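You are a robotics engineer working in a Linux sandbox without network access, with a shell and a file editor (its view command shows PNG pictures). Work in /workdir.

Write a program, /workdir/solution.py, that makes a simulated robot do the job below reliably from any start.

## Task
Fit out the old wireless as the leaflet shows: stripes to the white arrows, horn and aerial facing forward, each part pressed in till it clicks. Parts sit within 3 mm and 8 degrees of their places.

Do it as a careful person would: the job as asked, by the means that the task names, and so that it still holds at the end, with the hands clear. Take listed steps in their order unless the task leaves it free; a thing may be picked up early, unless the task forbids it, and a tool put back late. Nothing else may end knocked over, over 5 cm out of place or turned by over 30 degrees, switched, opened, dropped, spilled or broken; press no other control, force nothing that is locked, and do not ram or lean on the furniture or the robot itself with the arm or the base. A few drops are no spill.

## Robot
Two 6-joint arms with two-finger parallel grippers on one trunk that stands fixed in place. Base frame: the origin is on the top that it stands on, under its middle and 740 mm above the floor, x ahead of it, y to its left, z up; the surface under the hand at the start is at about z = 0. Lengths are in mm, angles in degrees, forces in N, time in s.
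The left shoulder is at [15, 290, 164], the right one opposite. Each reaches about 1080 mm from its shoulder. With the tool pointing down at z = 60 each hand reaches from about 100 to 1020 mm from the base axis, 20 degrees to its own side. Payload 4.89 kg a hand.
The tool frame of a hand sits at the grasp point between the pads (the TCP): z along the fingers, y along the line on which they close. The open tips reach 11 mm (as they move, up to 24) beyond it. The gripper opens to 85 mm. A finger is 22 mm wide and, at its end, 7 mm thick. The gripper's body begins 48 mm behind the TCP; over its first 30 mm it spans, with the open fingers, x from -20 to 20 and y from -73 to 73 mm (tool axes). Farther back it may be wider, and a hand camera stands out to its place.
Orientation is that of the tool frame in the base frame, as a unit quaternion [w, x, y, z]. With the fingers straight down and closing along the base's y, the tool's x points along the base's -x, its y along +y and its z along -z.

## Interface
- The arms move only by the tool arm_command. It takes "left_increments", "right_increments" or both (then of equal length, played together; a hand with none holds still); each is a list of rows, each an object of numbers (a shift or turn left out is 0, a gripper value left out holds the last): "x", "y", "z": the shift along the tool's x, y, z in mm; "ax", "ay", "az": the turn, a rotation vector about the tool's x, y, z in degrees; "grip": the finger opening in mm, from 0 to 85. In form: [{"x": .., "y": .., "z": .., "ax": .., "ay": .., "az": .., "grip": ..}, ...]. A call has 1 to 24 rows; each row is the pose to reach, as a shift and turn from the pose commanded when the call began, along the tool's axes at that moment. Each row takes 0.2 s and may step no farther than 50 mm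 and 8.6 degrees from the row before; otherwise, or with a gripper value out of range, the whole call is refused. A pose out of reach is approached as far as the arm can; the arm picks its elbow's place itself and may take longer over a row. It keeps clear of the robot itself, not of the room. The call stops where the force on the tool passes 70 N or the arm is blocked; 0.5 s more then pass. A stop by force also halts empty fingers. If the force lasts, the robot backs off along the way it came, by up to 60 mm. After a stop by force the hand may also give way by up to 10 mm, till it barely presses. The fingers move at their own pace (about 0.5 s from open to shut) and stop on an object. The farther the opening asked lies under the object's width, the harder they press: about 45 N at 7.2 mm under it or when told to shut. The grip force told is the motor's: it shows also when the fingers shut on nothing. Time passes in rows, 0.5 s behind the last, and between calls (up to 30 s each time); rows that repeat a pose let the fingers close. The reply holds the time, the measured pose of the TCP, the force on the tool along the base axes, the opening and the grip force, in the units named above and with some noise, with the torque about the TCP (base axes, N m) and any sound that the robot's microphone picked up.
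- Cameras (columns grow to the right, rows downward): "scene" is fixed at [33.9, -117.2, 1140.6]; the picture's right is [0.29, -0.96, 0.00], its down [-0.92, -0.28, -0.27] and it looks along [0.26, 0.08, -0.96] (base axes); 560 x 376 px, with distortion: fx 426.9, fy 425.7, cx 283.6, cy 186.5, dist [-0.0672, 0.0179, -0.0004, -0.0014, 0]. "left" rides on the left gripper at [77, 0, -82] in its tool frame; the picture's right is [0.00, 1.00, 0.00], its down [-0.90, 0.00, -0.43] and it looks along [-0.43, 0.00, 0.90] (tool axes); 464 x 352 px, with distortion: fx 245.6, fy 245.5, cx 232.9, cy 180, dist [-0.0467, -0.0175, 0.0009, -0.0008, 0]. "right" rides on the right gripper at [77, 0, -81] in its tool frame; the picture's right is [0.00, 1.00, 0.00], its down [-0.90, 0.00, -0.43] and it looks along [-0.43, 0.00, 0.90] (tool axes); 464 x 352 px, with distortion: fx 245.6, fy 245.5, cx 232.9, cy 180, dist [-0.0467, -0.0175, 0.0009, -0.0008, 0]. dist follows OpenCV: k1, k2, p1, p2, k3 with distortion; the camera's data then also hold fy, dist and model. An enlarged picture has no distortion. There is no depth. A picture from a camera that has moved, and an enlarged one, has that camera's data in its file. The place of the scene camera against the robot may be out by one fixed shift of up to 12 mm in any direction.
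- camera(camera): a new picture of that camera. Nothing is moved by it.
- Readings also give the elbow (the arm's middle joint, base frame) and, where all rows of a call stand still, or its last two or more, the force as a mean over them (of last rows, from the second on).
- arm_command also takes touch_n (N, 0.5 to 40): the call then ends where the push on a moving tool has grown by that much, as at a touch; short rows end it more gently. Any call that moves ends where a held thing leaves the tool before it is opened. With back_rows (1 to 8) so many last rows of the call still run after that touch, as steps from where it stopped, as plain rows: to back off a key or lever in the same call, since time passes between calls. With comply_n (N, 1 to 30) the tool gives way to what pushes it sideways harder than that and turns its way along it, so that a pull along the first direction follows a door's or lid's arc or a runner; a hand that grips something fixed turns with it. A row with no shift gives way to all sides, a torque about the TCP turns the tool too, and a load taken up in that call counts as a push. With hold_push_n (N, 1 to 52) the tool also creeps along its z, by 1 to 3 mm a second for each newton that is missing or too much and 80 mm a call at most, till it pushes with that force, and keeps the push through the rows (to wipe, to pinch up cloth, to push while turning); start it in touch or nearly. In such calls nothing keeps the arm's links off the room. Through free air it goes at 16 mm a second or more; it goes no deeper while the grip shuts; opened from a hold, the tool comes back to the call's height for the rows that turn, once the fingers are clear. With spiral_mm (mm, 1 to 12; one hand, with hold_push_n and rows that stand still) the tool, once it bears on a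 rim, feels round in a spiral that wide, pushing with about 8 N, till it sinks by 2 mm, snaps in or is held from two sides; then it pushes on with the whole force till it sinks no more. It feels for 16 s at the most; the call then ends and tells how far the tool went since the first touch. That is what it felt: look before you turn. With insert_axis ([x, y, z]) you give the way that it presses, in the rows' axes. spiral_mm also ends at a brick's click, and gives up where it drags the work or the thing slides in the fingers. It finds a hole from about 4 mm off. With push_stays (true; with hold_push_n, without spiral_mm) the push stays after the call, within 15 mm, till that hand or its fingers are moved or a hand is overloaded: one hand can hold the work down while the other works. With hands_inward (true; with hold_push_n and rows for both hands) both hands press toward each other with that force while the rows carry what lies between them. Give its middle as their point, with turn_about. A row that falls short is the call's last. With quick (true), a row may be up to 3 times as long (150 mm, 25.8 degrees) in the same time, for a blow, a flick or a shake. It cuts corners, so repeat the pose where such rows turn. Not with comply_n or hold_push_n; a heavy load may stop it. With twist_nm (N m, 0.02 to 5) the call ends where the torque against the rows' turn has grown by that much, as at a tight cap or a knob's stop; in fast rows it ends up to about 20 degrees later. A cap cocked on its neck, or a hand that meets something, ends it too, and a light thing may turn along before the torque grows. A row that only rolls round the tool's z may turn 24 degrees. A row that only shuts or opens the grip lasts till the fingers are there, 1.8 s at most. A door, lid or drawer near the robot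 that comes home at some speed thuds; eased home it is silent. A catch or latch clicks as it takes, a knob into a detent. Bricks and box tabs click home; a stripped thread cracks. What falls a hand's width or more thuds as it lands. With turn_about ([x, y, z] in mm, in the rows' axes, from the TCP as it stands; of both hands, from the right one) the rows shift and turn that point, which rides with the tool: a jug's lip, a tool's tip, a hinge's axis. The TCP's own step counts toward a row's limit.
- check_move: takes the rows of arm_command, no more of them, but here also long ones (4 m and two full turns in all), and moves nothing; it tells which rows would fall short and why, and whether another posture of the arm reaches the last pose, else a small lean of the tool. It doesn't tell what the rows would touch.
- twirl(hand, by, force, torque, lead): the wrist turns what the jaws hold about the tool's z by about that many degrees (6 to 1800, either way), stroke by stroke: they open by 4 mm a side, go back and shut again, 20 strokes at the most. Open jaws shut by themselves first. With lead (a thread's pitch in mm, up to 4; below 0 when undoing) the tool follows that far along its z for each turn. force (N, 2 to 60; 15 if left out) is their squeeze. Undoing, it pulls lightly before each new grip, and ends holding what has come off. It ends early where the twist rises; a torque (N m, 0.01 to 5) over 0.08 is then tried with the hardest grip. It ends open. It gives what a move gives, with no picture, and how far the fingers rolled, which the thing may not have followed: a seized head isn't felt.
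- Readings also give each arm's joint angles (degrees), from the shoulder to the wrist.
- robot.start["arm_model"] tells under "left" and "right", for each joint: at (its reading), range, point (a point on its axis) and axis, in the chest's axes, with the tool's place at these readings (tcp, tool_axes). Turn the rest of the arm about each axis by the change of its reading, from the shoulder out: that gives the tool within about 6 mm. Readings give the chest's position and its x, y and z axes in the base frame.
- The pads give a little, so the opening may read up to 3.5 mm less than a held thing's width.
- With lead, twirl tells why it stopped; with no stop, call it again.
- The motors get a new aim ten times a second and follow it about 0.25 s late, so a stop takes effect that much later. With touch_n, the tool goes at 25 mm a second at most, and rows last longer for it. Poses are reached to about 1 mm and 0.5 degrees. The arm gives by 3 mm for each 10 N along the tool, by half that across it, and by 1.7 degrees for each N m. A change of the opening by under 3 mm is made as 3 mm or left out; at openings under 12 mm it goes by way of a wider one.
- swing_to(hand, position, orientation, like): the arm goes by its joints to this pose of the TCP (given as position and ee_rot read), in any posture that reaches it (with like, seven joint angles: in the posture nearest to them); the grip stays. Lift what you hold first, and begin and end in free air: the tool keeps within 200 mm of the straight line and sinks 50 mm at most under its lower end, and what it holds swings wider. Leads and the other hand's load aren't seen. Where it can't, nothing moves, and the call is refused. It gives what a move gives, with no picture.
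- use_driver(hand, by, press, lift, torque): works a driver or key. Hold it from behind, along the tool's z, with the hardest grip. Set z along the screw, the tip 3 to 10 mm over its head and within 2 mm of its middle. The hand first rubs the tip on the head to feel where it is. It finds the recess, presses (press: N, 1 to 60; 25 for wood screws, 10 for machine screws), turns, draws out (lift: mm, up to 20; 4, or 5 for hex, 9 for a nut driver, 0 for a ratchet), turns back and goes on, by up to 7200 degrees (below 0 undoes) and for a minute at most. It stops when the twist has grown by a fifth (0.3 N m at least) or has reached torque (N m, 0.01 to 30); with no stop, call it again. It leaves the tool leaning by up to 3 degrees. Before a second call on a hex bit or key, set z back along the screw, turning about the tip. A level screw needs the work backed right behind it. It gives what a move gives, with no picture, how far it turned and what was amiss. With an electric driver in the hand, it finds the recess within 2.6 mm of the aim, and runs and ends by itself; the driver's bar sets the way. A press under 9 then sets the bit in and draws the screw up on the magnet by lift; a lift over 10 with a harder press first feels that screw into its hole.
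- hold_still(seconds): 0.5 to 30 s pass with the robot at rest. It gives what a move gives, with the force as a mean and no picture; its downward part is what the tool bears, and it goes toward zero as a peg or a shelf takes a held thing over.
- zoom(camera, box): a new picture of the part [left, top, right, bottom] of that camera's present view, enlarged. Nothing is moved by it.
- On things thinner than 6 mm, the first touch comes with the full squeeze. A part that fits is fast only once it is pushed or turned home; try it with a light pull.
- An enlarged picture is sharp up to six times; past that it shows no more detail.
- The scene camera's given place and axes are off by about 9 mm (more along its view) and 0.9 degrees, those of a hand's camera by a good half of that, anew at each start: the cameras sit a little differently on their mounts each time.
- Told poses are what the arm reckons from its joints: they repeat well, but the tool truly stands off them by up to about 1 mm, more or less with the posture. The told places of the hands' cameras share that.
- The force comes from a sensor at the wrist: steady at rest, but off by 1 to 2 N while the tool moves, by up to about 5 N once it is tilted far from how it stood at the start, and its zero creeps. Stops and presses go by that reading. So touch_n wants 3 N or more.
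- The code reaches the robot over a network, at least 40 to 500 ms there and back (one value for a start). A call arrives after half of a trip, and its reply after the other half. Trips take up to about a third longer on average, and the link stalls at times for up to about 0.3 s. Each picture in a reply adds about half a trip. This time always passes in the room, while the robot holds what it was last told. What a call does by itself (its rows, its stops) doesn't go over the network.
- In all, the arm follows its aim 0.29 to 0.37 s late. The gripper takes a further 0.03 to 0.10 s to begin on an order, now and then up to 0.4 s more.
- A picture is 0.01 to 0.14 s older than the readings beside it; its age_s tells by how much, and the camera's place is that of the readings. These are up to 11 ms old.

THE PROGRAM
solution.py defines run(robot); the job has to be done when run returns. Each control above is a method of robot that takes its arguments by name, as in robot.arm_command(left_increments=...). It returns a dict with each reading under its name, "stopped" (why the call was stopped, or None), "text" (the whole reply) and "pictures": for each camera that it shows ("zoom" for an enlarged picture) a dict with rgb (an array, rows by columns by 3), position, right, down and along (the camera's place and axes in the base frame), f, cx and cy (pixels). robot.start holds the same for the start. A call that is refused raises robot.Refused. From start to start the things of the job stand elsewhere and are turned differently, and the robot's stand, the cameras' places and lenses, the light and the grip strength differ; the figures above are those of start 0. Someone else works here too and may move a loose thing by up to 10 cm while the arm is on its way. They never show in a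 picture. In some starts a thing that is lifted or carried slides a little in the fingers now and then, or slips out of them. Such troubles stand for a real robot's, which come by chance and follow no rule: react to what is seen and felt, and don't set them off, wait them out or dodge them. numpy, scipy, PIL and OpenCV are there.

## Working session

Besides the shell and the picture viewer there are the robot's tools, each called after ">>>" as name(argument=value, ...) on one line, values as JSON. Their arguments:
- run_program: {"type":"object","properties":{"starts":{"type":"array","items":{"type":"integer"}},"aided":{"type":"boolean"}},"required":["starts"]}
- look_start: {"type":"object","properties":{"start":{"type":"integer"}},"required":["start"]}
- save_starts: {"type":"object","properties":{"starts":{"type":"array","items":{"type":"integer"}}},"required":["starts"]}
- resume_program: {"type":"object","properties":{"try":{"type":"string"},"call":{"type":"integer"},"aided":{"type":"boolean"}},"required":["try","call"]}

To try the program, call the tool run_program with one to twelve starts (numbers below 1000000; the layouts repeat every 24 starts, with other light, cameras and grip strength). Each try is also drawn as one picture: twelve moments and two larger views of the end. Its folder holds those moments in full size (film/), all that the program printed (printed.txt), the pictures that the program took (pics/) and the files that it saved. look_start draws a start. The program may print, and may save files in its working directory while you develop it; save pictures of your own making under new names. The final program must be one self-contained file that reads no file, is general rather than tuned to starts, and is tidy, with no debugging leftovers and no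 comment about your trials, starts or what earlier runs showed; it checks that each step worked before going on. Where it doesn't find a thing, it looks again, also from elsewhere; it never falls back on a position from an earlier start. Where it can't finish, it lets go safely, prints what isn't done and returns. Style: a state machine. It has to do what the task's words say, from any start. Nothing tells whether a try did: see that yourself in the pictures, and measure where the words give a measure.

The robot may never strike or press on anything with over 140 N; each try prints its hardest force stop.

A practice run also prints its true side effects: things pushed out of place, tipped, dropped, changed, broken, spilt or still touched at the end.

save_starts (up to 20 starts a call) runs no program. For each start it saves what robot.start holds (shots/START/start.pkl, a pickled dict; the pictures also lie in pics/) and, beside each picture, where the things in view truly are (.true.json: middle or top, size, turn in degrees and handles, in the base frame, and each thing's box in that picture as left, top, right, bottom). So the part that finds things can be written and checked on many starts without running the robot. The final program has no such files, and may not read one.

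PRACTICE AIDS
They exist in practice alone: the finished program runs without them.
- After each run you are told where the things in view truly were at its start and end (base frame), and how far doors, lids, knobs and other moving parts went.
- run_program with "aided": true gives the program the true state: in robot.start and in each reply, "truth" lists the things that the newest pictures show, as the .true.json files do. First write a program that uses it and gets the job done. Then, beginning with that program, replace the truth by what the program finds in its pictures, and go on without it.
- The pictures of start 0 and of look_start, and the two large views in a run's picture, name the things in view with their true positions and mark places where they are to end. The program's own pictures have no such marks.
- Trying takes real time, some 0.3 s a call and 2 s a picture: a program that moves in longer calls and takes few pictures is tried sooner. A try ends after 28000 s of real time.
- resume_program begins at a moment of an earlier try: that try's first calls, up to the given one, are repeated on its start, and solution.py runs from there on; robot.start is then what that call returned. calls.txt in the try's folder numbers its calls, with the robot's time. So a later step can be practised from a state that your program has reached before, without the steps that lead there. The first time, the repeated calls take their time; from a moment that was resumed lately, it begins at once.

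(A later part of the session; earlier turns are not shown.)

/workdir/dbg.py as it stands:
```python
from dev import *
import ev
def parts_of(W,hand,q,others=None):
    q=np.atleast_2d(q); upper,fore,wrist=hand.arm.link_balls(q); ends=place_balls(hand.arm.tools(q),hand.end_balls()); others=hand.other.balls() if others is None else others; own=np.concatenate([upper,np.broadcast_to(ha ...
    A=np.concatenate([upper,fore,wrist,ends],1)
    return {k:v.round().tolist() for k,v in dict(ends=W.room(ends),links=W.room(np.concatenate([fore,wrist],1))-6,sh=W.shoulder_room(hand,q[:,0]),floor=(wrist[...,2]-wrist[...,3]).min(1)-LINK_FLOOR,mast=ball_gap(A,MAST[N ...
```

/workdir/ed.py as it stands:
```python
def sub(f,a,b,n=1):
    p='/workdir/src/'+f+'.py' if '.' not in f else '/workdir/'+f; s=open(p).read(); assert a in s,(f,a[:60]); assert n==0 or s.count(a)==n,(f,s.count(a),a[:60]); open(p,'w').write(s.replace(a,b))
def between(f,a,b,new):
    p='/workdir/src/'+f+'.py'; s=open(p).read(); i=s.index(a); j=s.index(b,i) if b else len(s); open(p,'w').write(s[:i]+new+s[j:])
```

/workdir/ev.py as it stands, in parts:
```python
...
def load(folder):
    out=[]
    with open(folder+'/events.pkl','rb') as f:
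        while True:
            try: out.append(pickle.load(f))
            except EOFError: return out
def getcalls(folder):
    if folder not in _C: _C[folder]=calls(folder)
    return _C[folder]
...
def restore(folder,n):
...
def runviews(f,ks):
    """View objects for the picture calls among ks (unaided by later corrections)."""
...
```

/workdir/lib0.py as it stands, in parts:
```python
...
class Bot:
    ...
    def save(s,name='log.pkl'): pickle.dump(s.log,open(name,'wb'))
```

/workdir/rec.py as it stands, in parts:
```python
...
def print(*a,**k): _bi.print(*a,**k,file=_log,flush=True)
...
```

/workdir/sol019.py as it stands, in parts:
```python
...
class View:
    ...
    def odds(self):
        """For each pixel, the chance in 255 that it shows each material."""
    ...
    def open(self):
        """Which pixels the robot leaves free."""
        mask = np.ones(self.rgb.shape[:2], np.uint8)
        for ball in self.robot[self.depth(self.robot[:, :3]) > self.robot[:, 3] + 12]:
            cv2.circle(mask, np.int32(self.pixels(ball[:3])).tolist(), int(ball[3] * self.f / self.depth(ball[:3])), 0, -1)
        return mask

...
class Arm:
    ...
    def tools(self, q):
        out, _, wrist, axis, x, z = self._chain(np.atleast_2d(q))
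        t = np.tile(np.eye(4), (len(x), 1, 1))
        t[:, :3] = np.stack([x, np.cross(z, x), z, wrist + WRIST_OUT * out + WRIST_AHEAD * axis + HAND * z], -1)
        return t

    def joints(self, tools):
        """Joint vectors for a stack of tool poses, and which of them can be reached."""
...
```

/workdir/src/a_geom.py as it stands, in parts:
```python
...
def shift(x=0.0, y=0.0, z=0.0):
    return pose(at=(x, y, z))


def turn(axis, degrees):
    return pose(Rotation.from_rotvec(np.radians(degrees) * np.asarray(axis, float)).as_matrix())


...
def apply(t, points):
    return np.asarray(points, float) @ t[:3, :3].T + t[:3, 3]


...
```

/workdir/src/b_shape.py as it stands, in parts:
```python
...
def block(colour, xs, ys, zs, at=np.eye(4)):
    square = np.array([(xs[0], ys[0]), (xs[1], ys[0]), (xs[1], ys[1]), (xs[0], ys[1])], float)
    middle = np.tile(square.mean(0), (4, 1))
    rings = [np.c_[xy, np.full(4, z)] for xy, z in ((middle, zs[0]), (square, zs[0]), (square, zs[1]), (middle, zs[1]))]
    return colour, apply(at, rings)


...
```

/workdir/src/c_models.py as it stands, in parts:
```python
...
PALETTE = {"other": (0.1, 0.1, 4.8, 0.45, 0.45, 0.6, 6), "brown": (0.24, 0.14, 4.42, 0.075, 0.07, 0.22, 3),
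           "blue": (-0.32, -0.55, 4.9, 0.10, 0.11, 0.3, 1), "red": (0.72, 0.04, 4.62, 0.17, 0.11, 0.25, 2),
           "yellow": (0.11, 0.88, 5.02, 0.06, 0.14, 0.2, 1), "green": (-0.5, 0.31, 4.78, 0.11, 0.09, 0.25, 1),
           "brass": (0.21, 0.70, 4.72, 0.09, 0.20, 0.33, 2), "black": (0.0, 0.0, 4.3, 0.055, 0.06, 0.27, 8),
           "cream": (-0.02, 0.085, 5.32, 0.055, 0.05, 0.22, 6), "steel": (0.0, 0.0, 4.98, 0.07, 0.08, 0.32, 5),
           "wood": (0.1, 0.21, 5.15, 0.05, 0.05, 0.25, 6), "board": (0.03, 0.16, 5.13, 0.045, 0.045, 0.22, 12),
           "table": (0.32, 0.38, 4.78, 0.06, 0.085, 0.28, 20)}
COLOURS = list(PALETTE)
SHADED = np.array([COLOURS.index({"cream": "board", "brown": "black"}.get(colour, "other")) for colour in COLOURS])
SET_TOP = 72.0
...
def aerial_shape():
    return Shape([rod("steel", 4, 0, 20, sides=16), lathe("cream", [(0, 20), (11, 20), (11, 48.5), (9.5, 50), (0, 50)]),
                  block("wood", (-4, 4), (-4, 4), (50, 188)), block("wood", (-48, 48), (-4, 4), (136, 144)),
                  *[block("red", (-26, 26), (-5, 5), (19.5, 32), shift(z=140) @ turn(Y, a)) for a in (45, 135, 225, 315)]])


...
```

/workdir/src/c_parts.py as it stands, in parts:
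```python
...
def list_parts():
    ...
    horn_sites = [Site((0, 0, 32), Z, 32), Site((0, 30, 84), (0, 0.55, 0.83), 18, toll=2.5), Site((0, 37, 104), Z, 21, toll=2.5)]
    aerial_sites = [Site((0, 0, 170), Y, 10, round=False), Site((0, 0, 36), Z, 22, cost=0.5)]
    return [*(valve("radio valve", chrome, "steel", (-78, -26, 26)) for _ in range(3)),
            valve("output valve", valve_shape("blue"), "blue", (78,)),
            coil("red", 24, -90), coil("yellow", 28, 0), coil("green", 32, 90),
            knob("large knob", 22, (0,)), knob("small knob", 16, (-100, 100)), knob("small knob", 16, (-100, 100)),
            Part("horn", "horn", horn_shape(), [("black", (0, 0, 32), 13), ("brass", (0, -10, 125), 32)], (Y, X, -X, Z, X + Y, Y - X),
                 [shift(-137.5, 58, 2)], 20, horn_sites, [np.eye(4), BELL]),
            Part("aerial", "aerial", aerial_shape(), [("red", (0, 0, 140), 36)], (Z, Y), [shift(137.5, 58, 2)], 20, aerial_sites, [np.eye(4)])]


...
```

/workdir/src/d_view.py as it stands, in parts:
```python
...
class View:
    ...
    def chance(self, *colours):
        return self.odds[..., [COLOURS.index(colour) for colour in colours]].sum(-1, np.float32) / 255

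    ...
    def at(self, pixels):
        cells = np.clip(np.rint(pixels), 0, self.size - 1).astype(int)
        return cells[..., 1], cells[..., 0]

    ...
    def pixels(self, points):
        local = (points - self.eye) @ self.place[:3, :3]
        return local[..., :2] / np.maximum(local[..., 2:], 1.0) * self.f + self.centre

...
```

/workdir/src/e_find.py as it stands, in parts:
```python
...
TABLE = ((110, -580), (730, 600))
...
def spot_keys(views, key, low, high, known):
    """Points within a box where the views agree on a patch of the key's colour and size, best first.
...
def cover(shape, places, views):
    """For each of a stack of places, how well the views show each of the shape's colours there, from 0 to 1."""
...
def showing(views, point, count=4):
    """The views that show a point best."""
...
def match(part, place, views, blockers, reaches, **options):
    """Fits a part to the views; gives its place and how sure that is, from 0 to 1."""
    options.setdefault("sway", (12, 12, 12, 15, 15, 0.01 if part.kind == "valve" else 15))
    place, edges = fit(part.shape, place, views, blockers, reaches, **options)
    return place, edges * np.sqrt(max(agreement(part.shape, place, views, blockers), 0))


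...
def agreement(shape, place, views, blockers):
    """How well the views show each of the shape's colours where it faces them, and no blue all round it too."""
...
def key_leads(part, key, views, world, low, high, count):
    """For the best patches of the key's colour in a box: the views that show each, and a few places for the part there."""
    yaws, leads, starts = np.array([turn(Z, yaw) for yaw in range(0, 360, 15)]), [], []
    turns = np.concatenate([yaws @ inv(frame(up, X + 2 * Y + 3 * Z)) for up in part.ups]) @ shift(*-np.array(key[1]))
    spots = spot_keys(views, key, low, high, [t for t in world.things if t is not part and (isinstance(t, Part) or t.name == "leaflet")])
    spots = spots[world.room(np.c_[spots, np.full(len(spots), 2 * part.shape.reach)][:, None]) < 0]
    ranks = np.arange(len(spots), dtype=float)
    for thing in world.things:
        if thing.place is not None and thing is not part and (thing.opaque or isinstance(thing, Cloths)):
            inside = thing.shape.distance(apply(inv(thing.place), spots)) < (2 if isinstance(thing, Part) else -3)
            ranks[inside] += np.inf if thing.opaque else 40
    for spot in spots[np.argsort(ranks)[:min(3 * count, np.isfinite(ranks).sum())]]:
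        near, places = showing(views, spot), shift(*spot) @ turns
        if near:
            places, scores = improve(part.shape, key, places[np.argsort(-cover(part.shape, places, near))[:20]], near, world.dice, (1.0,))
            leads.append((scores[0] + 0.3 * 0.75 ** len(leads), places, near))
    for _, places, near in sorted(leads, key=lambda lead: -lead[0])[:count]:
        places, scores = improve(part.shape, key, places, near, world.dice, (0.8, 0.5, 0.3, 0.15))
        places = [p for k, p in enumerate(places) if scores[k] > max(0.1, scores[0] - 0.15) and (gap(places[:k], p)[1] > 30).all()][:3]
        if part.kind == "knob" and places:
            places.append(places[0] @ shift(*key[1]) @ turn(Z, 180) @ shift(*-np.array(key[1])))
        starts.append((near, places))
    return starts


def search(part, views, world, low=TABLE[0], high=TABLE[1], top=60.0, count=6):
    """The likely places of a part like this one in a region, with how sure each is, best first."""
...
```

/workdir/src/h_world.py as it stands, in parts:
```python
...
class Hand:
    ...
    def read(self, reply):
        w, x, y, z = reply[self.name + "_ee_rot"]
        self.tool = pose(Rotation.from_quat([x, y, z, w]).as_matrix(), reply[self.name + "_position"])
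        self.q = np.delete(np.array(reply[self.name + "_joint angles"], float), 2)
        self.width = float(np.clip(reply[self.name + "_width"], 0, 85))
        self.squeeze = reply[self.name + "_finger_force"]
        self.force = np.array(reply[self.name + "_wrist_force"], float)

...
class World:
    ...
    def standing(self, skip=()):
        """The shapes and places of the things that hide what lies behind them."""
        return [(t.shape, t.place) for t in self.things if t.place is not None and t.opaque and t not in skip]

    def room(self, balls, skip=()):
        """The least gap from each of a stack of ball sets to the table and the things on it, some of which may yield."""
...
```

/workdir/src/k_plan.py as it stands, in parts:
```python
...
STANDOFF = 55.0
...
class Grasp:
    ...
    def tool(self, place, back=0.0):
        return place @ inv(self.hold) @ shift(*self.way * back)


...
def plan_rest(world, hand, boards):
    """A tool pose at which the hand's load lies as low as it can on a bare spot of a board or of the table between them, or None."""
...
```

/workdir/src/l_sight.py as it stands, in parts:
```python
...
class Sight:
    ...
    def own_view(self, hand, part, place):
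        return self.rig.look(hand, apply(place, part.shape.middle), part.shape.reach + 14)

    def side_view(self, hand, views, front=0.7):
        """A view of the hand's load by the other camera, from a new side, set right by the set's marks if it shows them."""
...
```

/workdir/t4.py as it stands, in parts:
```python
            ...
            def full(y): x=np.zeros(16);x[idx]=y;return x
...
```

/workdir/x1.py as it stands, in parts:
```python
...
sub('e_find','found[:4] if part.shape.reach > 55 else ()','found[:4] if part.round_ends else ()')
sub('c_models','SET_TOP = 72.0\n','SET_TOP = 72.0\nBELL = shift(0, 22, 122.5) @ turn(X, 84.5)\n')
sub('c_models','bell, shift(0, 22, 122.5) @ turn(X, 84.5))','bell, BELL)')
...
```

View /workdir/o.png

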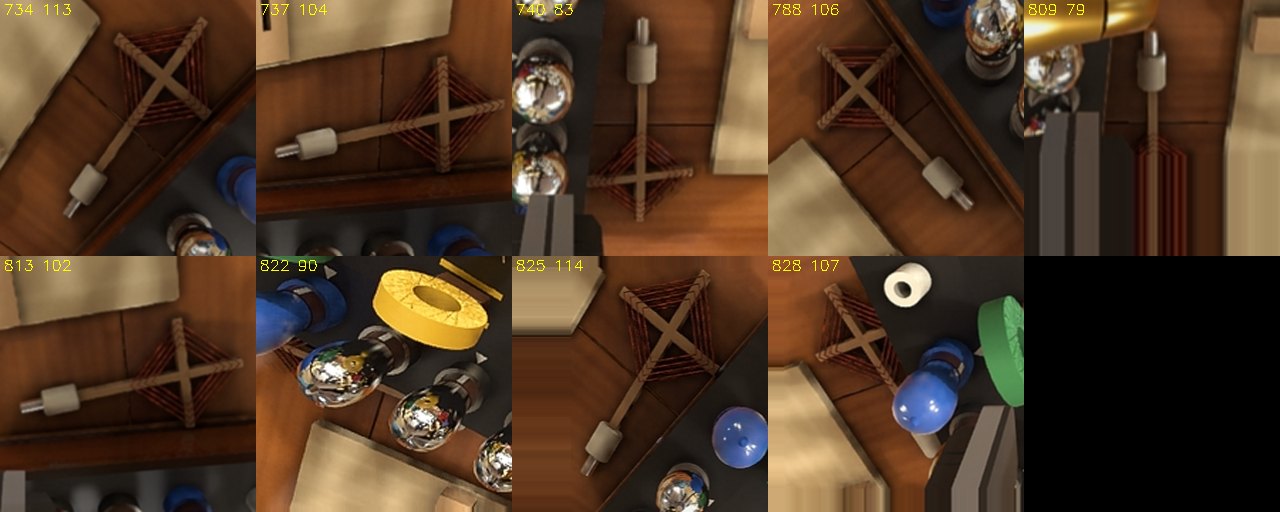

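```bash
cd /workdir && export OMP_NUM_THREADS=1 OPENBLAS_NUM_THREADS=1 && sed -n '/^def agreement/,/^def at_rest/p' src/e_find.py && sed -n '/^class View/,/^def /p' src/d_view.py | head -90 && cat > t63.py <<'E'
from ev import *
import time
f='runs/021_start20'; F=restore(f,731); part=F.parts[-1]; W=F.world; part.place=None
for h in F.rig.hands: h.load=None
V=runviews(f,range(731,741)); others=W.standing([part])
best=[]
for a in (0,180):
    p=shift(235,-169,9)@turn(Z,93+a)@turn(X,-90)@shift(*-part.shape.middle)
    best.append(match(part,p,V,others,(12,8,5,3,2)))
p,q=max(best,key=lambda b:b[1]); print([round(b[1],2) for b in best],apply(p,part.shape.middle),'agree',agreement(part.shape,p,V,others),'cover',cover(part.shape,p[None],V))
np.save('aer.npy',p)
for nm,pt in (('cream',(0,0,35)),('wood',(0,0,75)),('wood',(0,0,140)),('red',(18,0,158)),('red',(-18,0,122))):
    for v in V[:2]:
        px=v.pixels(apply(p,pt)+(0,0,4)); c=v.at(px); print(nm,v.raw[int(px[1]),int(px[0])],{k:round(float(v.chance(k)[c]),2) for k in COLOURS if v.chance(k)[c]>0.08})
low,high=np.array((160,-366,12)),np.array((500,-26,224))
for key in (part.keys[0],('cream',(0,0,35),12)):
    s=spot_keys(V,key,low,high,[t for t in W.things if t is not part and isinstance(t,Part)]); d=np.linalg.norm(s-apply(p,key[1]),axis=1); print(key,len(s),d.argmin(),d.min().round(),s[d.argmin()])
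E
python t63.py
```

```text
def agreement(shape, place, views, blockers):
    """How well the views show each of the shape's colours where it faces them, and no blue all round it too."""
    points, normals = apply(place, shape.skin_at), shape.skin_normal @ place[:3, :3].T
    found, whole, beside = np.zeros(len(COLOURS)), np.zeros(len(COLOURS)), [np.zeros(8)]
    for view in views:
        facing = (unit(view.eye - points) * normals).sum(1)
        i = np.flatnonzero(facing > 0.3)
        i = i[unhidden(view, points[i], [(shape, place), *blockers])]
        weight, share = facing[i] ** 3 * shape.skin_area[i], view.share(view.pixels(points[i]), shape.skin_colour[i])
        found += np.bincount(shape.skin_colour[i], weight * np.minimum(share / 0.4, 1), len(COLOURS))
        whole += np.bincount(shape.skin_colour[i], weight, len(COLOURS))
        i = np.flatnonzero((np.abs(facing) < 0.25) & (shape.skin_colour == COLOURS.index("blue")))
        beside.append(np.minimum(view.share(view.pixels(points[i] + 6 * normals[i]), shape.skin_colour[i]) / 0.4, 1))
    weight, apart = np.minimum(whole, 40 * len(views)), np.clip((0.8 - np.concatenate(beside).mean()) / 0.45, 0.1, 1)
    return apart * np.exp(weight @ np.log(found / (whole + 1e-6) + 0.02) / weight.sum()) if weight.sum() else 0.0


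def at_rest(part, place, world):
class View:
    """A hand camera's picture, free of distortion, with the camera's corrected place."""

    def __init__(self, picture, hand, robot):
        self.hand, self.robot, self.corrected = hand, robot, False
        self.rgb, self.f = picture["rgb"], float(picture["f"])
        self.centre = np.array([picture["cx"], picture["cy"]]) - 0.5
        if picture.get("dist") is not None:
            lens = np.array([[self.f, 0, self.centre[0]], [0, picture["fy"], self.centre[1]], [0, 0, 1]])
            self.rgb = cv2.undistort(self.rgb, lens, np.asarray(picture["dist"], float))
        self.told = frame(picture["along"], picture["down"], picture["position"])
        self.set_mount(hand.mount)
        self.size = np.array(self.rgb.shape[1::-1])
        self.tone = np.log(cv2.GaussianBlur(self.rgb * hand.gains, (0, 0), 0.7) + 24)

    def set_mount(self, mount):
        self.place = self.told @ mount
        self.eye = self.place[:3, 3]

    def correct(self, change):
        self.place, self.corrected = change @ self.place, True
        self.eye = self.place[:3, 3]

    def wobble(self, hand):
        """How far the view may be off as against this hand."""
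        return 0.15 if self.hand is hand else 0.6 if self.corrected else 2.0

    @cached_property
    def odds(self):
        """For each pixel, the chance in 255 that it shows each material."""
        red, green, blue = np.moveaxis(self.tone, -1, 0)
        odds = np.empty(red.shape + (len(PALETTE),), np.float32)
        for k, (u0, w0, b0, du, dw, db, common) in enumerate(PALETTE.values()):
            b = ((red + green + blue) / 3 - b0) / db
            u, w = (red - green - u0) / du + 0.5 * b, (green - blue - w0) / dw + 0.4 * b
            odds[..., k] = common / (du * dw * db) * (1 + (b * b + 1.3 * u * u + 1.8 * (w - 0.6 * u) ** 2) / 6) ** -4.5
        odds /= odds.sum(-1, keepdims=True)
        # Thin red lines on a pale ground blur into it, and show only against their surroundings.
        ground = cv2.morphologyEx(self.tone, cv2.MORPH_CLOSE, np.ones((9, 9)))
        dip = ground - self.tone
        streak = np.clip((dip[..., 1] - dip[..., 0] - 0.08) / 0.14, 0, 1) * (dip[..., 2] < 1.25 * dip[..., 1]) * (ground[..., 0] - ground[..., 1] < 0.14)
        glare = np.clip((self.rgb.min(-1) - 200.0) / 30, 0, 1) * (self.rgb.max(-1) > 247)
        for colour, least in (("red", streak), ("cream", glare)):
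            odds[..., COLOURS.index(colour)] = np.maximum(odds[..., COLOURS.index(colour)], least)
        return np.rint(255 * odds).astype(np.uint8)

    def chance(self, *colours):
        return self.odds[..., [COLOURS.index(colour) for colour in colours]].sum(-1, np.float32) / 255

    @cached_property
    def open(self):
        """Which pixels the robot leaves free."""
        mask = np.ones(self.rgb.shape[:2], np.uint8)
        for ball in self.robot[self.depth(self.robot[:, :3]) > self.robot[:, 3] + 12]:
            cv2.circle(mask, np.int32(self.pixels(ball[:3])).tolist(), int(ball[3] * self.f / self.depth(ball[:3])), 0, -1)
        return mask

    def beside(self, things):
        """Which pixels the robot and these things leave free."""
        mask = self.open.copy()
        for thing in things:
            if thing.place is not None and self.depth(thing.middle) > 60:
                corners = apply(thing.place, 1.1 * thing.shape.corners - 0.1 * thing.shape.middle)
                cv2.fillConvexPoly(mask, cv2.convexHull(np.int32(self.pixels(corners[self.depth(corners) > 20]))), 0)
        return mask

    def at(self, pixels):
        cells = np.clip(np.rint(pixels), 0, self.size - 1).astype(int)
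        return cells[..., 1], cells[..., 0]

    def share(self, pixels, colours):
        """How much each pixel looks like its colour; in the shade some materials pass for others."""
        cells = self.at(pixels)
        return np.where(colours > 0, (self.odds[(*cells, colours)] + 0.2 * self.odds[(*cells, SHADED[colours])] * (SHADED[colours] > 0)) / 255, 0.4)

    def depth(self, points):
        return (points - self.eye) @ self.place[:3, 2]

    def pixels(self, points):
        local = (points - self.eye) @ self.place[:3, :3]
        return local[..., :2] / np.maximum(local[..., 2:], 1.0) * self.f + self.centre

    def rays(self, pixels):
        flat = (np.asarray(pixels, float) - self.centre) / self.f
        return unit(flat @ self.place[:3, :2].T + self.place[:3, 2])

    def on_level(self, pixels, z):
        rays = self.rays(pixels)
        return self.eye + rays * (z - self.eye[2]) / np.minimum(rays[..., 2:], -0.02)

[np.float64(0.44), np.float64(0.1)] [ 233.99 -168.98    8.26] agree 0.3282699800568959 cover [0.16]
cream [125 109  86] {'cream': 0.21, 'steel': 0.48, 'board': 0.2}
cream [150 134 106] {'cream': 0.45, 'steel': 0.24, 'board': 0.27}
wood [100  68  40] {'wood': 0.42, 'board': 0.22, 'table': 0.18}
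wood [109  73  44] {'wood': 0.43, 'board': 0.14, 'table': 0.29}
wood [94 65 39] {'wood': 0.4, 'board': 0.24, 'table': 0.15}
wood [105  71  42] {'wood': 0.41, 'board': 0.15, 'table': 0.28}
red [29  6  0] {'other': 0.56, 'brown': 0.33}
red [53 25 16] {'other': 0.27, 'brown': 0.63}
red [37 13  4] {'other': 0.17, 'brown': 0.69, 'table': 0.12}
red [46 19 11] {'other': 0.18, 'brown': 0.68, 'table': 0.12}
('red', (0, 0, 140), 36) 15 2 148.0 [ 245.  -101.   124.5]
('cream', (0, 0, 35), 12) 106 10 12.0 [ 295.  -171.    19.5]
```

```bash
cd /workdir && export OMP_NUM_THREADS=1 OPENBLAS_NUM_THREADS=1 && python - <<'E'
from ed import *
sub('c_parts','[("red", (0, 0, 140), 36)], (Z, Y)','[("red", (0, 0, 140), 36), ("cream", (0, 0, 35), 13)], (Z, Y)')
E
cat > t64.py <<'E'
from ev import *
import time
f='runs/021_start20'; F=restore(f,731); part=F.parts[-1]; W=F.world; part.place=None
for h in F.rig.hands: h.load=None
p=np.load('aer.npy'); c=apply(p,part.shape.middle)
tr=np.array([329,-196,280.])
for ks,lo,hi,cnt in ((range(731,741),tr[:2]-170,tr[:2]+170,10),(range(757,856),*TABLE,16),(range(878,890),tr[:2]-170,tr[:2]+170,10),(range(1017,1028),tr[:2]-170,tr[:2]+170,10)):
    V=runviews(f,ks); t=time.time(); R=search(part,V,W,np.array(lo),np.array(hi),130.,cnt)
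    print(len(V),[(round(q,2),int(np.linalg.norm(apply(x,part.shape.middle)-c))) for x,q in R[:5]],round(time.time()-t))
E
python t64.py
```

```text
3 [(np.float64(0.44), 0), (np.float64(0.27), 336), (np.float64(0.08), 349), (np.float64(0.06), 329), (np.float64(0.06), 281)] 13
30 [(np.float64(0.18), 744), (np.float64(0.12), 881), (np.float64(0.11), 593), (np.float64(0.1), 296), (np.float64(0.1), 717)] 13
3 [(np.float64(0.27), 215), (np.float64(0.18), 280), (np.float64(0.16), 274), (np.float64(0.11), 326), (np.float64(0.11), 385)] 4
3 [(np.float64(0.44), 0), (np.float64(0.35), 210), (np.float64(0.12), 297), (np.float64(0.11), 277), (np.float64(0.1), 285)] 10
```

```bash
cd /workdir && export OMP_NUM_THREADS=1 OPENBLAS_NUM_THREADS=1 && cat > t64.py <<'E'
from ev import *
import time
f='runs/021_start20'; F=restore(f,731); part=F.parts[-1]; W=F.world; part.place=None
for h in F.rig.hands: h.load=None
p=np.load('aer.npy'); c=apply(p,part.shape.middle)
for ks in (range(758,848),range(911,990),range(1072,1155)):
  V=runviews(f,ks); near=showing(V,c); print(len(V),[v.n for v in near],'cover',cover(part.shape,p[None],near),'q',match(part,p,near,W.standing([part]),(3,2))[1])
  for cell in [(240,-240),(200,0),(330,0)]:
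    lo,hi=np.clip((np.array(cell)-125,np.array(cell)+125),*TABLE)
    s=spot_keys(V,part.keys[1],(*lo,12),(*hi,224),[t for t in W.things if t is not part and isinstance(t,Part)]); s=s[W.room(np.c_[s,np.full(len(s),188)][:,None])<0]; d=np.linalg.norm(s-apply(p,(0,0,35)),axis=1)
    t=time.time(); R=search(part,V,W,lo,hi,130.,10)
    print(cell,len(s),d.argmin(),d.min().round(),[(round(float(q),2),int(np.linalg.norm(apply(x,part.shape.middle)-c))) for x,q in R[:4]],round(time.time()-t))
E
python t64.py
```

```text
27 [788, 813, 822, 828] cover [0.12] q 0.4086890687458922
(240, -240) 37 0 11.0 [(0.41, 1), (0.11, 281), (0.09, 234), (0.07, 234)] 14
(200, 0) 51 27 142.0 [(0.13, 394), (0.08, 271), (0.07, 193), (0.07, 241)] 4
(330, 0) 63 48 121.0 [(0.12, 393), (0.1, 309), (0.08, 248), (0.08, 316)] 6
25 [959, 938, 976, 973] cover [0.16] q 0.42309585690416557
(240, -240) 29 0 11.0 [(0.42, 1), (0.09, 50), (0.08, 207), (0.07, 225)] 14
(200, 0) 49 17 157.0 [(0.1, 310), (0.08, 170), (0.07, 359), (0.07, 254)] 7
(330, 0) 67 19 153.0 [(0.1, 214), (0.08, 154), (0.08, 251), (0.08, 333)] 9
26 [1120, 1099, 1136, 1133] cover [0.17] q 0.4411228783075641
(240, -240) 45 1 6.0 [(0.28, 244), (0.12, 64), (0.07, 222), (0.06, 272)] 8
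(200, 0) 41 20 152.0 [(0.09, 213), (0.07, 201), (0.06, 122), (0.06, 417)] 7
(330, 0) 57 18 152.0 [(0.21, 278), (0.1, 209), (0.08, 263), (0.07, 179)] 8
```

```bash
cd /workdir && export OMP_NUM_THREADS=1 OPENBLAS_NUM_THREADS=1 && grep -n '"red"' src/*.py | cut -c1-170 && python - <<'E'
from ed import *
sub('c_models','''           "table": (0.32, 0.38, 4.78, 0.06, 0.085, 0.28, 20)}
COLOURS = list(PALETTE)
''','''           "table": (0.32, 0.38, 4.78, 0.06, 0.085, 0.28, 20)}
COLOURS = [*PALETTE, "wire"]
''')
sub('c_models','*[block("red", (-26, 26)','*[block("wire", (-26, 26)')
sub('d_view','odds = np.empty(red.shape + (len(PALETTE),), np.float32)','odds = np.zeros(red.shape + (len(COLOURS),), np.float32)')
sub('d_view','''        return np.rint(255 * odds)''','''        # The aerial's red wire turns brown in the shade.
        odds[..., COLOURS.index("wire")] = np.minimum(odds[..., COLOURS.index("red")] + 0.4 * odds[..., COLOURS.index("brown")], 1)
        return np.rint(255 * odds)''')
sub('e_find','''    yaws, leads, starts = np.array([turn(Z, yaw) for yaw in range(0, 360, 15)]), [], []''','''    yaws, leads, starts = np.array([turn(Z, yaw) for yaw in range(0, 360, 5 if part.kind == "aerial" else 15)]), [], []''')
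E
grep -n "PALETTE\|COLOURS" src/*.py | cut -c1-150; python t64.py; grep -n "skin_colour\|colour" src/e_fit.py src/b_shape.py | cut -c1-170
```

```text
src/c_models.py:9:           "blue": (-0.32, -0.55, 4.9, 0.10, 0.11, 0.3, 1), "red": (0.72, 0.04, 4.62, 0.17, 0.11, 0.25, 2),
src/c_models.py:37:    return Shape([body, block("red", (-1.3, 1.3), (-top + 0.3, 0), (22, 22.3))])
src/c_models.py:50:                  *[block("red", (-26, 26), (-5, 5), (19.5, 32), shift(z=140) @ turn(Y, a)) for a in (45, 135, 225, 315)]])
src/c_parts.py:68:        return Part("knob", name, knob_shape(radius), [("red", (0, -0.4 * radius, 22), 4), ("cream", (0, 0, 19), 0.8 * radius)], (Z, *slant(range(0, 360
src/c_parts.py:76:            coil("red", 24, -90), coil("yellow", 28, 0), coil("green", 32, 90),
src/c_parts.py:80:            Part("aerial", "aerial", aerial_shape(), [("red", (0, 0, 140), 36), ("cream", (0, 0, 35), 13)], (Z, Y), [shift(137.5, 58, 2)], 20, aerial_si
src/d_view.py:47:        for colour, least in (("red", streak), ("cream", glare)):
src/b_shape.py:40:            edges += self._edges(COLOURS.index(colour), rings)
src/b_shape.py:41:            skin.append(self._skin(COLOURS.index(colour), rings))
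src/c_models.py:8:PALETTE = {"other": (0.1, 0.1, 4.8, 0.45, 0.45, 0.6, 6), "brown": (0.24, 0.14, 4.42, 0.075, 0.07, 0.22, 3),
src/c_models.py:15:COLOURS = [*PALETTE, "wire"]
src/c_models.py:16:SHADED = np.array([COLOURS.index({"cream": "board", "brown": "black"}.get(colour, "other")) for colour in COLOURS])
src/d_view.py:36:        odds = np.zeros(red.shape + (len(COLOURS),), np.float32)
src/d_view.py:37:        for k, (u0, w0, b0, du, dw, db, common) in enumerate(PALETTE.values()):
src/d_view.py:48:            odds[..., COLOURS.index(colour)] = np.maximum(odds[..., COLOURS.index(colour)], least)
src/d_view.py:50:        odds[..., COLOURS.index("wire")] = np.minimum(odds[..., COLOURS.index("red")] + 0.4 * odds[..., COLOURS.index("brown")], 1)
src/d_view.py:54:        return self.odds[..., [COLOURS.index(colour) for colour in colours]].sum(-1, np.float32) / 255
src/e_find.py:107:    found, whole, beside = np.zeros(len(COLOURS)), np.zeros(len(COLOURS)), [np.zeros(8)]
src/e_find.py:113:        found += np.bincount(shape.skin_colour[i], weight * np.minimum(share / 0.4, 1), len(COLOURS))
src/e_find.py:114:        whole += np.bincount(shape.skin_colour[i], weight, len(COLOURS))
src/e_find.py:115:        i = np.flatnonzero((np.abs(facing) < 0.25) & (shape.skin_colour == COLOURS.index("blue")))
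src/e_fit.py:23:    mirror = (colours == COLOURS.index("steel")) & (np.hypot(local[:, 0], local[:, 1]) > 10.5)
27 [788, 813, 822, 828] cover [0.28] q 0.5668418361842619
(240, -240) 37 0 11.0 [(0.57, 1), (0.15, 130), (0.14, 65), (0.12, 275)] 16
(200, 0) 51 27 142.0 [(0.12, 269), (0.12, 409), (0.1, 277), (0.1, 387)] 6
(330, 0) 63 48 121.0 [(0.14, 298), (0.1, 137), (0.09, 108), (0.08, 216)] 8
25 [959, 938, 976, 973] cover [0.35] q 0.5755334610766579
(240, -240) 29 0 11.0 [(0.59, 1), (0.26, 59), (0.14, 111), (0.14, 64)] 20
(200, 0) 49 17 157.0 [(0.1, 385), (0.09, 245), (0.09, 140), (0.08, 148)] 7
(330, 0) 67 19 153.0 [(0.2, 292), (0.13, 277), (0.11, 198), (0.1, 376)] 8
26 [1120, 1099, 1136, 1133] cover [0.35] q 0.6121417969089631
(240, -240) 45 1 6.0 [(0.58, 1), (0.16, 165), (0.09, 249), (0.08, 291)] 13
(200, 0) 41 20 152.0 [(0.16, 220), (0.1, 197), (0.08, 217), (0.07, 193)] 9
(330, 0) 57 18 152.0 [(0.16, 305), (0.11, 210), (0.1, 231), (0.09, 156)] 8
src/e_fit.py:10:    points, normals, lengths, colours, rim = outline(view, shape, place, blockers)
src/e_fit.py:18:    inner, outer = (view.share(pixels + side * depth, colours[:, None]) for side in (-1, 1))
src/e_fit.py:23:    mirror = (colours == COLOURS.index("steel")) & (np.hypot(local[:, 0], local[:, 1]) > 10.5)
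src/b_shape.py:5:def lathe(colour, profile, at=np.eye(4), sides=28):
src/b_shape.py:6:    """A turned piece from (radius, height) pairs, as a colour and a stack of rings."""
src/b_shape.py:8:    return colour, apply(at, [np.column_stack([r * np.cos(a), r * np.sin(a), 0 * a + z]) for r, z in profile])
src/b_shape.py:11:def rod(colour, radius, low, high, at=np.eye(4), sides=28):
src/b_shape.py:12:    return lathe(colour, [(0, low), (radius, low), (radius, high), (0, high)], at, sides)
src/b_shape.py:15:def block(colour, xs, ys, zs, at=np.eye(4)):
src/b_shape.py:19:    return colour, apply(at, rings)
src/b_shape.py:22:def tube(colour, path, sides=20):
src/b_shape.py:27:    return colour, np.array([lathe(colour, [(r, 0)], frame(w, np.cross(w, X), c), sides)[1][0]
src/b_shape.py:39:        for colour, rings in pieces[:len(pieces) - unseen]:
src/b_shape.py:40:            edges += self._edges(COLOURS.index(colour), rings)
src/b_shape.py:41:            skin.append(self._skin(COLOURS.index(colour), rings))
src/b_shape.py:42:        self.edge_at, self.edge_way, self.edge_faces, self.edge_sides, self.edge_colour = \
src/b_shape.py:45:        self.skin_at, self.skin_normal, self.skin_area, self.skin_colour = \
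src/b_shape.py:62:    def _edges(self, colour, rings):
src/b_shape.py:74:                          np.stack([n1, n2], 1)[i], unit(sides)[i], np.full(len(i), colour)))
src/b_shape.py:77:    def _skin(self, colour, rings):
src/b_shape.py:86:        return points, unit(normals[i]), np.full(count, area.sum() / count), np.full(count, colour)
src/b_shape.py:140:        """A few skin points of each colour, and the area that each shows toward each of many directions."""
src/b_shape.py:141:        groups = [np.flatnonzero(self.skin_colour == colour) for colour in np.unique(self.skin_colour)]
src/b_shape.py:147:        return self.skin_at[i], self.skin_colour[i], np.cumsum([0] + [len(pick) for pick in picks[:-1]]), sights, np.array(weights)
```

```bash
cd /workdir && export OMP_NUM_THREADS=1 OPENBLAS_NUM_THREADS=1 && cat > t65.py <<'E'
from ev import *
from dbg import parts_of
import time
f='runs/021_start23'; S=pickle.load(open(f+'/states.pkl','rb')); C=getcalls(f)
n=[k for k in S if 1280<k<1300][-1]; F=restore(f,n); W=F.world
for k in range(1298,1280,-1):
    if 'left_position' in C[k][2]: break
F.rig.read(C[k][2])
for h in F.rig.robot.h.values(): h.read(C[k][2])
F.rig.robot.r=dict(C[k][2])
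L,R=F.rig.hands
print(k,L.q.round(),R.q.round(),R.tool[:3,3].round()); print('L',parts_of(W,L,L.q)); print('R',parts_of(W,R,R.q))
old=World.route; cnt=[0]
def route(s,hand,goal):
    t=time.time(); r=old(s,hand,goal); cnt[0]+=1
    if cnt[0]%4==1 or r: print(hand.name,goal.round(),hand.arm.tools(goal)[0,:3,3].round(),bool(r),round(time.time()-t,1))
    if cnt[0]>24: raise KeyboardInterrupt
    return r
World.route=route
try: F.sight.side_view(R,[F.sight.own_view(R,F.part,R.tool@R.hold)])
except (KeyboardInterrupt,Setback) as e: print('end',e)
cnt[0]=0
g=plan_rest(W,R,F.boards); print('rest',None if g is None else g[:3,3].round())
q,ok=R.arm.joints(shift(z=STANDOFF)@g); print(q.round(),parts_of(W,R,q)); print(bool(old(W,R,q[0])))
E
timeout 500 python t65.py 2>&1 | cut -c1-260
```

```text
1297 [-85. -15.  50.  35.  90. 120.] [ 90.  34.  88.  66. 140. 153.] [117.  81. 142.]
L {'ends': [30.0], 'links': [24.0], 'sh': [150.0], 'floor': [711.0], 'mast': [269.0], 'col': [660.0], 'other': [135.0], 'own': [209.0], 'fore': [102.0], 'allows': [1.0]}
R {'ends': [11.0], 'links': [24.0], 'sh': [150.0], 'floor': [72.0], 'mast': [36.0], 'col': [122.0], 'other': [133.0], 'own': [241.0], 'fore': [53.0], 'allows': [1.0]}
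Traceback (most recent call last):
  File "/workdir/t65.py", line 20, in <module>
    try: F.sight.side_view(R,[F.sight.own_view(R,F.part,R.tool@R.hold)])
                              ~~~~~~~~~~~~~~~~^^^^^^^^^^^^^^^^^^^^^^^^
  File "/workdir/src/l_sight.py", line 155, in own_view
    return self.rig.look(hand, apply(place, part.shape.middle), part.shape.reach + 14)
           ~~~~~~~~~~~~~^^^^^^^^^^^^^^^^^^^^^^^^^^^^^^^^^^^^^^^^^^^^^^^^^^^^^^^^^^^^^^
  File "/workdir/src/i_rig.py", line 165, in look
    return View(reply["pictures"]["zoom" if box else hand.name], hand, robot)
  File "/workdir/src/d_view.py", line 14, in __init__
    self.rgb = cv2.undistort(self.rgb, lens, np.asarray(picture["dist"], float))
               ~~~~~~~~~~~~~^^^^^^^^^^^^^^^^^^^^^^^^^^^^^^^^^^^^^^^^^^^^^^^^^^^^
cv2.error: OpenCV(4.12.0) :-1: error: (-5:Bad argument) in function 'undistort'
> Overload resolution failed:
>  - src is not a numpy array, neither a scalar
>  - Expected Ptr<cv::UMat> for argument 'src'
```

```bash
cd /workdir && export OMP_NUM_THREADS=1 OPENBLAS_NUM_THREADS=1 && sed -i 's/^try: F.sight.side_view(R,\[F.sight.own_view(R,F.part,R.tool@R.hold)\])/try: F.sight.side_view(R,runviews(f,[1299]))/' t65.py && timeout 500 python t65.py 2>&1 | cut -c1-260
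```

```text
1297 [-85. -15.  50.  35.  90. 120.] [ 90.  34.  88.  66. 140. 153.] [117.  81. 142.]
L {'ends': [30.0], 'links': [24.0], 'sh': [150.0], 'floor': [711.0], 'mast': [269.0], 'col': [660.0], 'other': [135.0], 'own': [209.0], 'fore': [102.0], 'allows': [1.0]}
R {'ends': [11.0], 'links': [24.0], 'sh': [150.0], 'floor': [72.0], 'mast': [36.0], 'col': [122.0], 'other': [133.0], 'own': [241.0], 'fore': [53.0], 'allows': [1.0]}
left [ 58. -30.  91.  61.  90. -82.] [ 66. 157. 481.] False 4.4
left [  58.  -34.   92.   59.   90. -102.] [ 53. 180. 481.] False 4.1
left [ 62. -15.  83.  68.  90. 122.] [103.  48. 481.] False 3.8
left [ 61. -13.  81.  68.  90. 101.] [124.  30. 481.] False 4.5
left [  78.  -13.   81.   68.   90. -142.] [  6.  30. 481.] False 4.7
left [  74.  -15.   83.   68.   90. -166.] [ 26.  48. 481.] False 4.7
left [ 58.   4.  86.  67.  99. -20.] [199.  12. 324.] False 4.1
end 
rest [225. 281.  51.]
[[ 53.  57.  46.  54.  51. -42.]] {'ends': [30.0], 'links': [24.0], 'sh': [150.0], 'floor': [63.0], 'mast': [84.0], 'col': [67.0], 'other': [-18.0], 'own': [238.0], 'fore': [150.0], 'allows': [1.0]}
True
```

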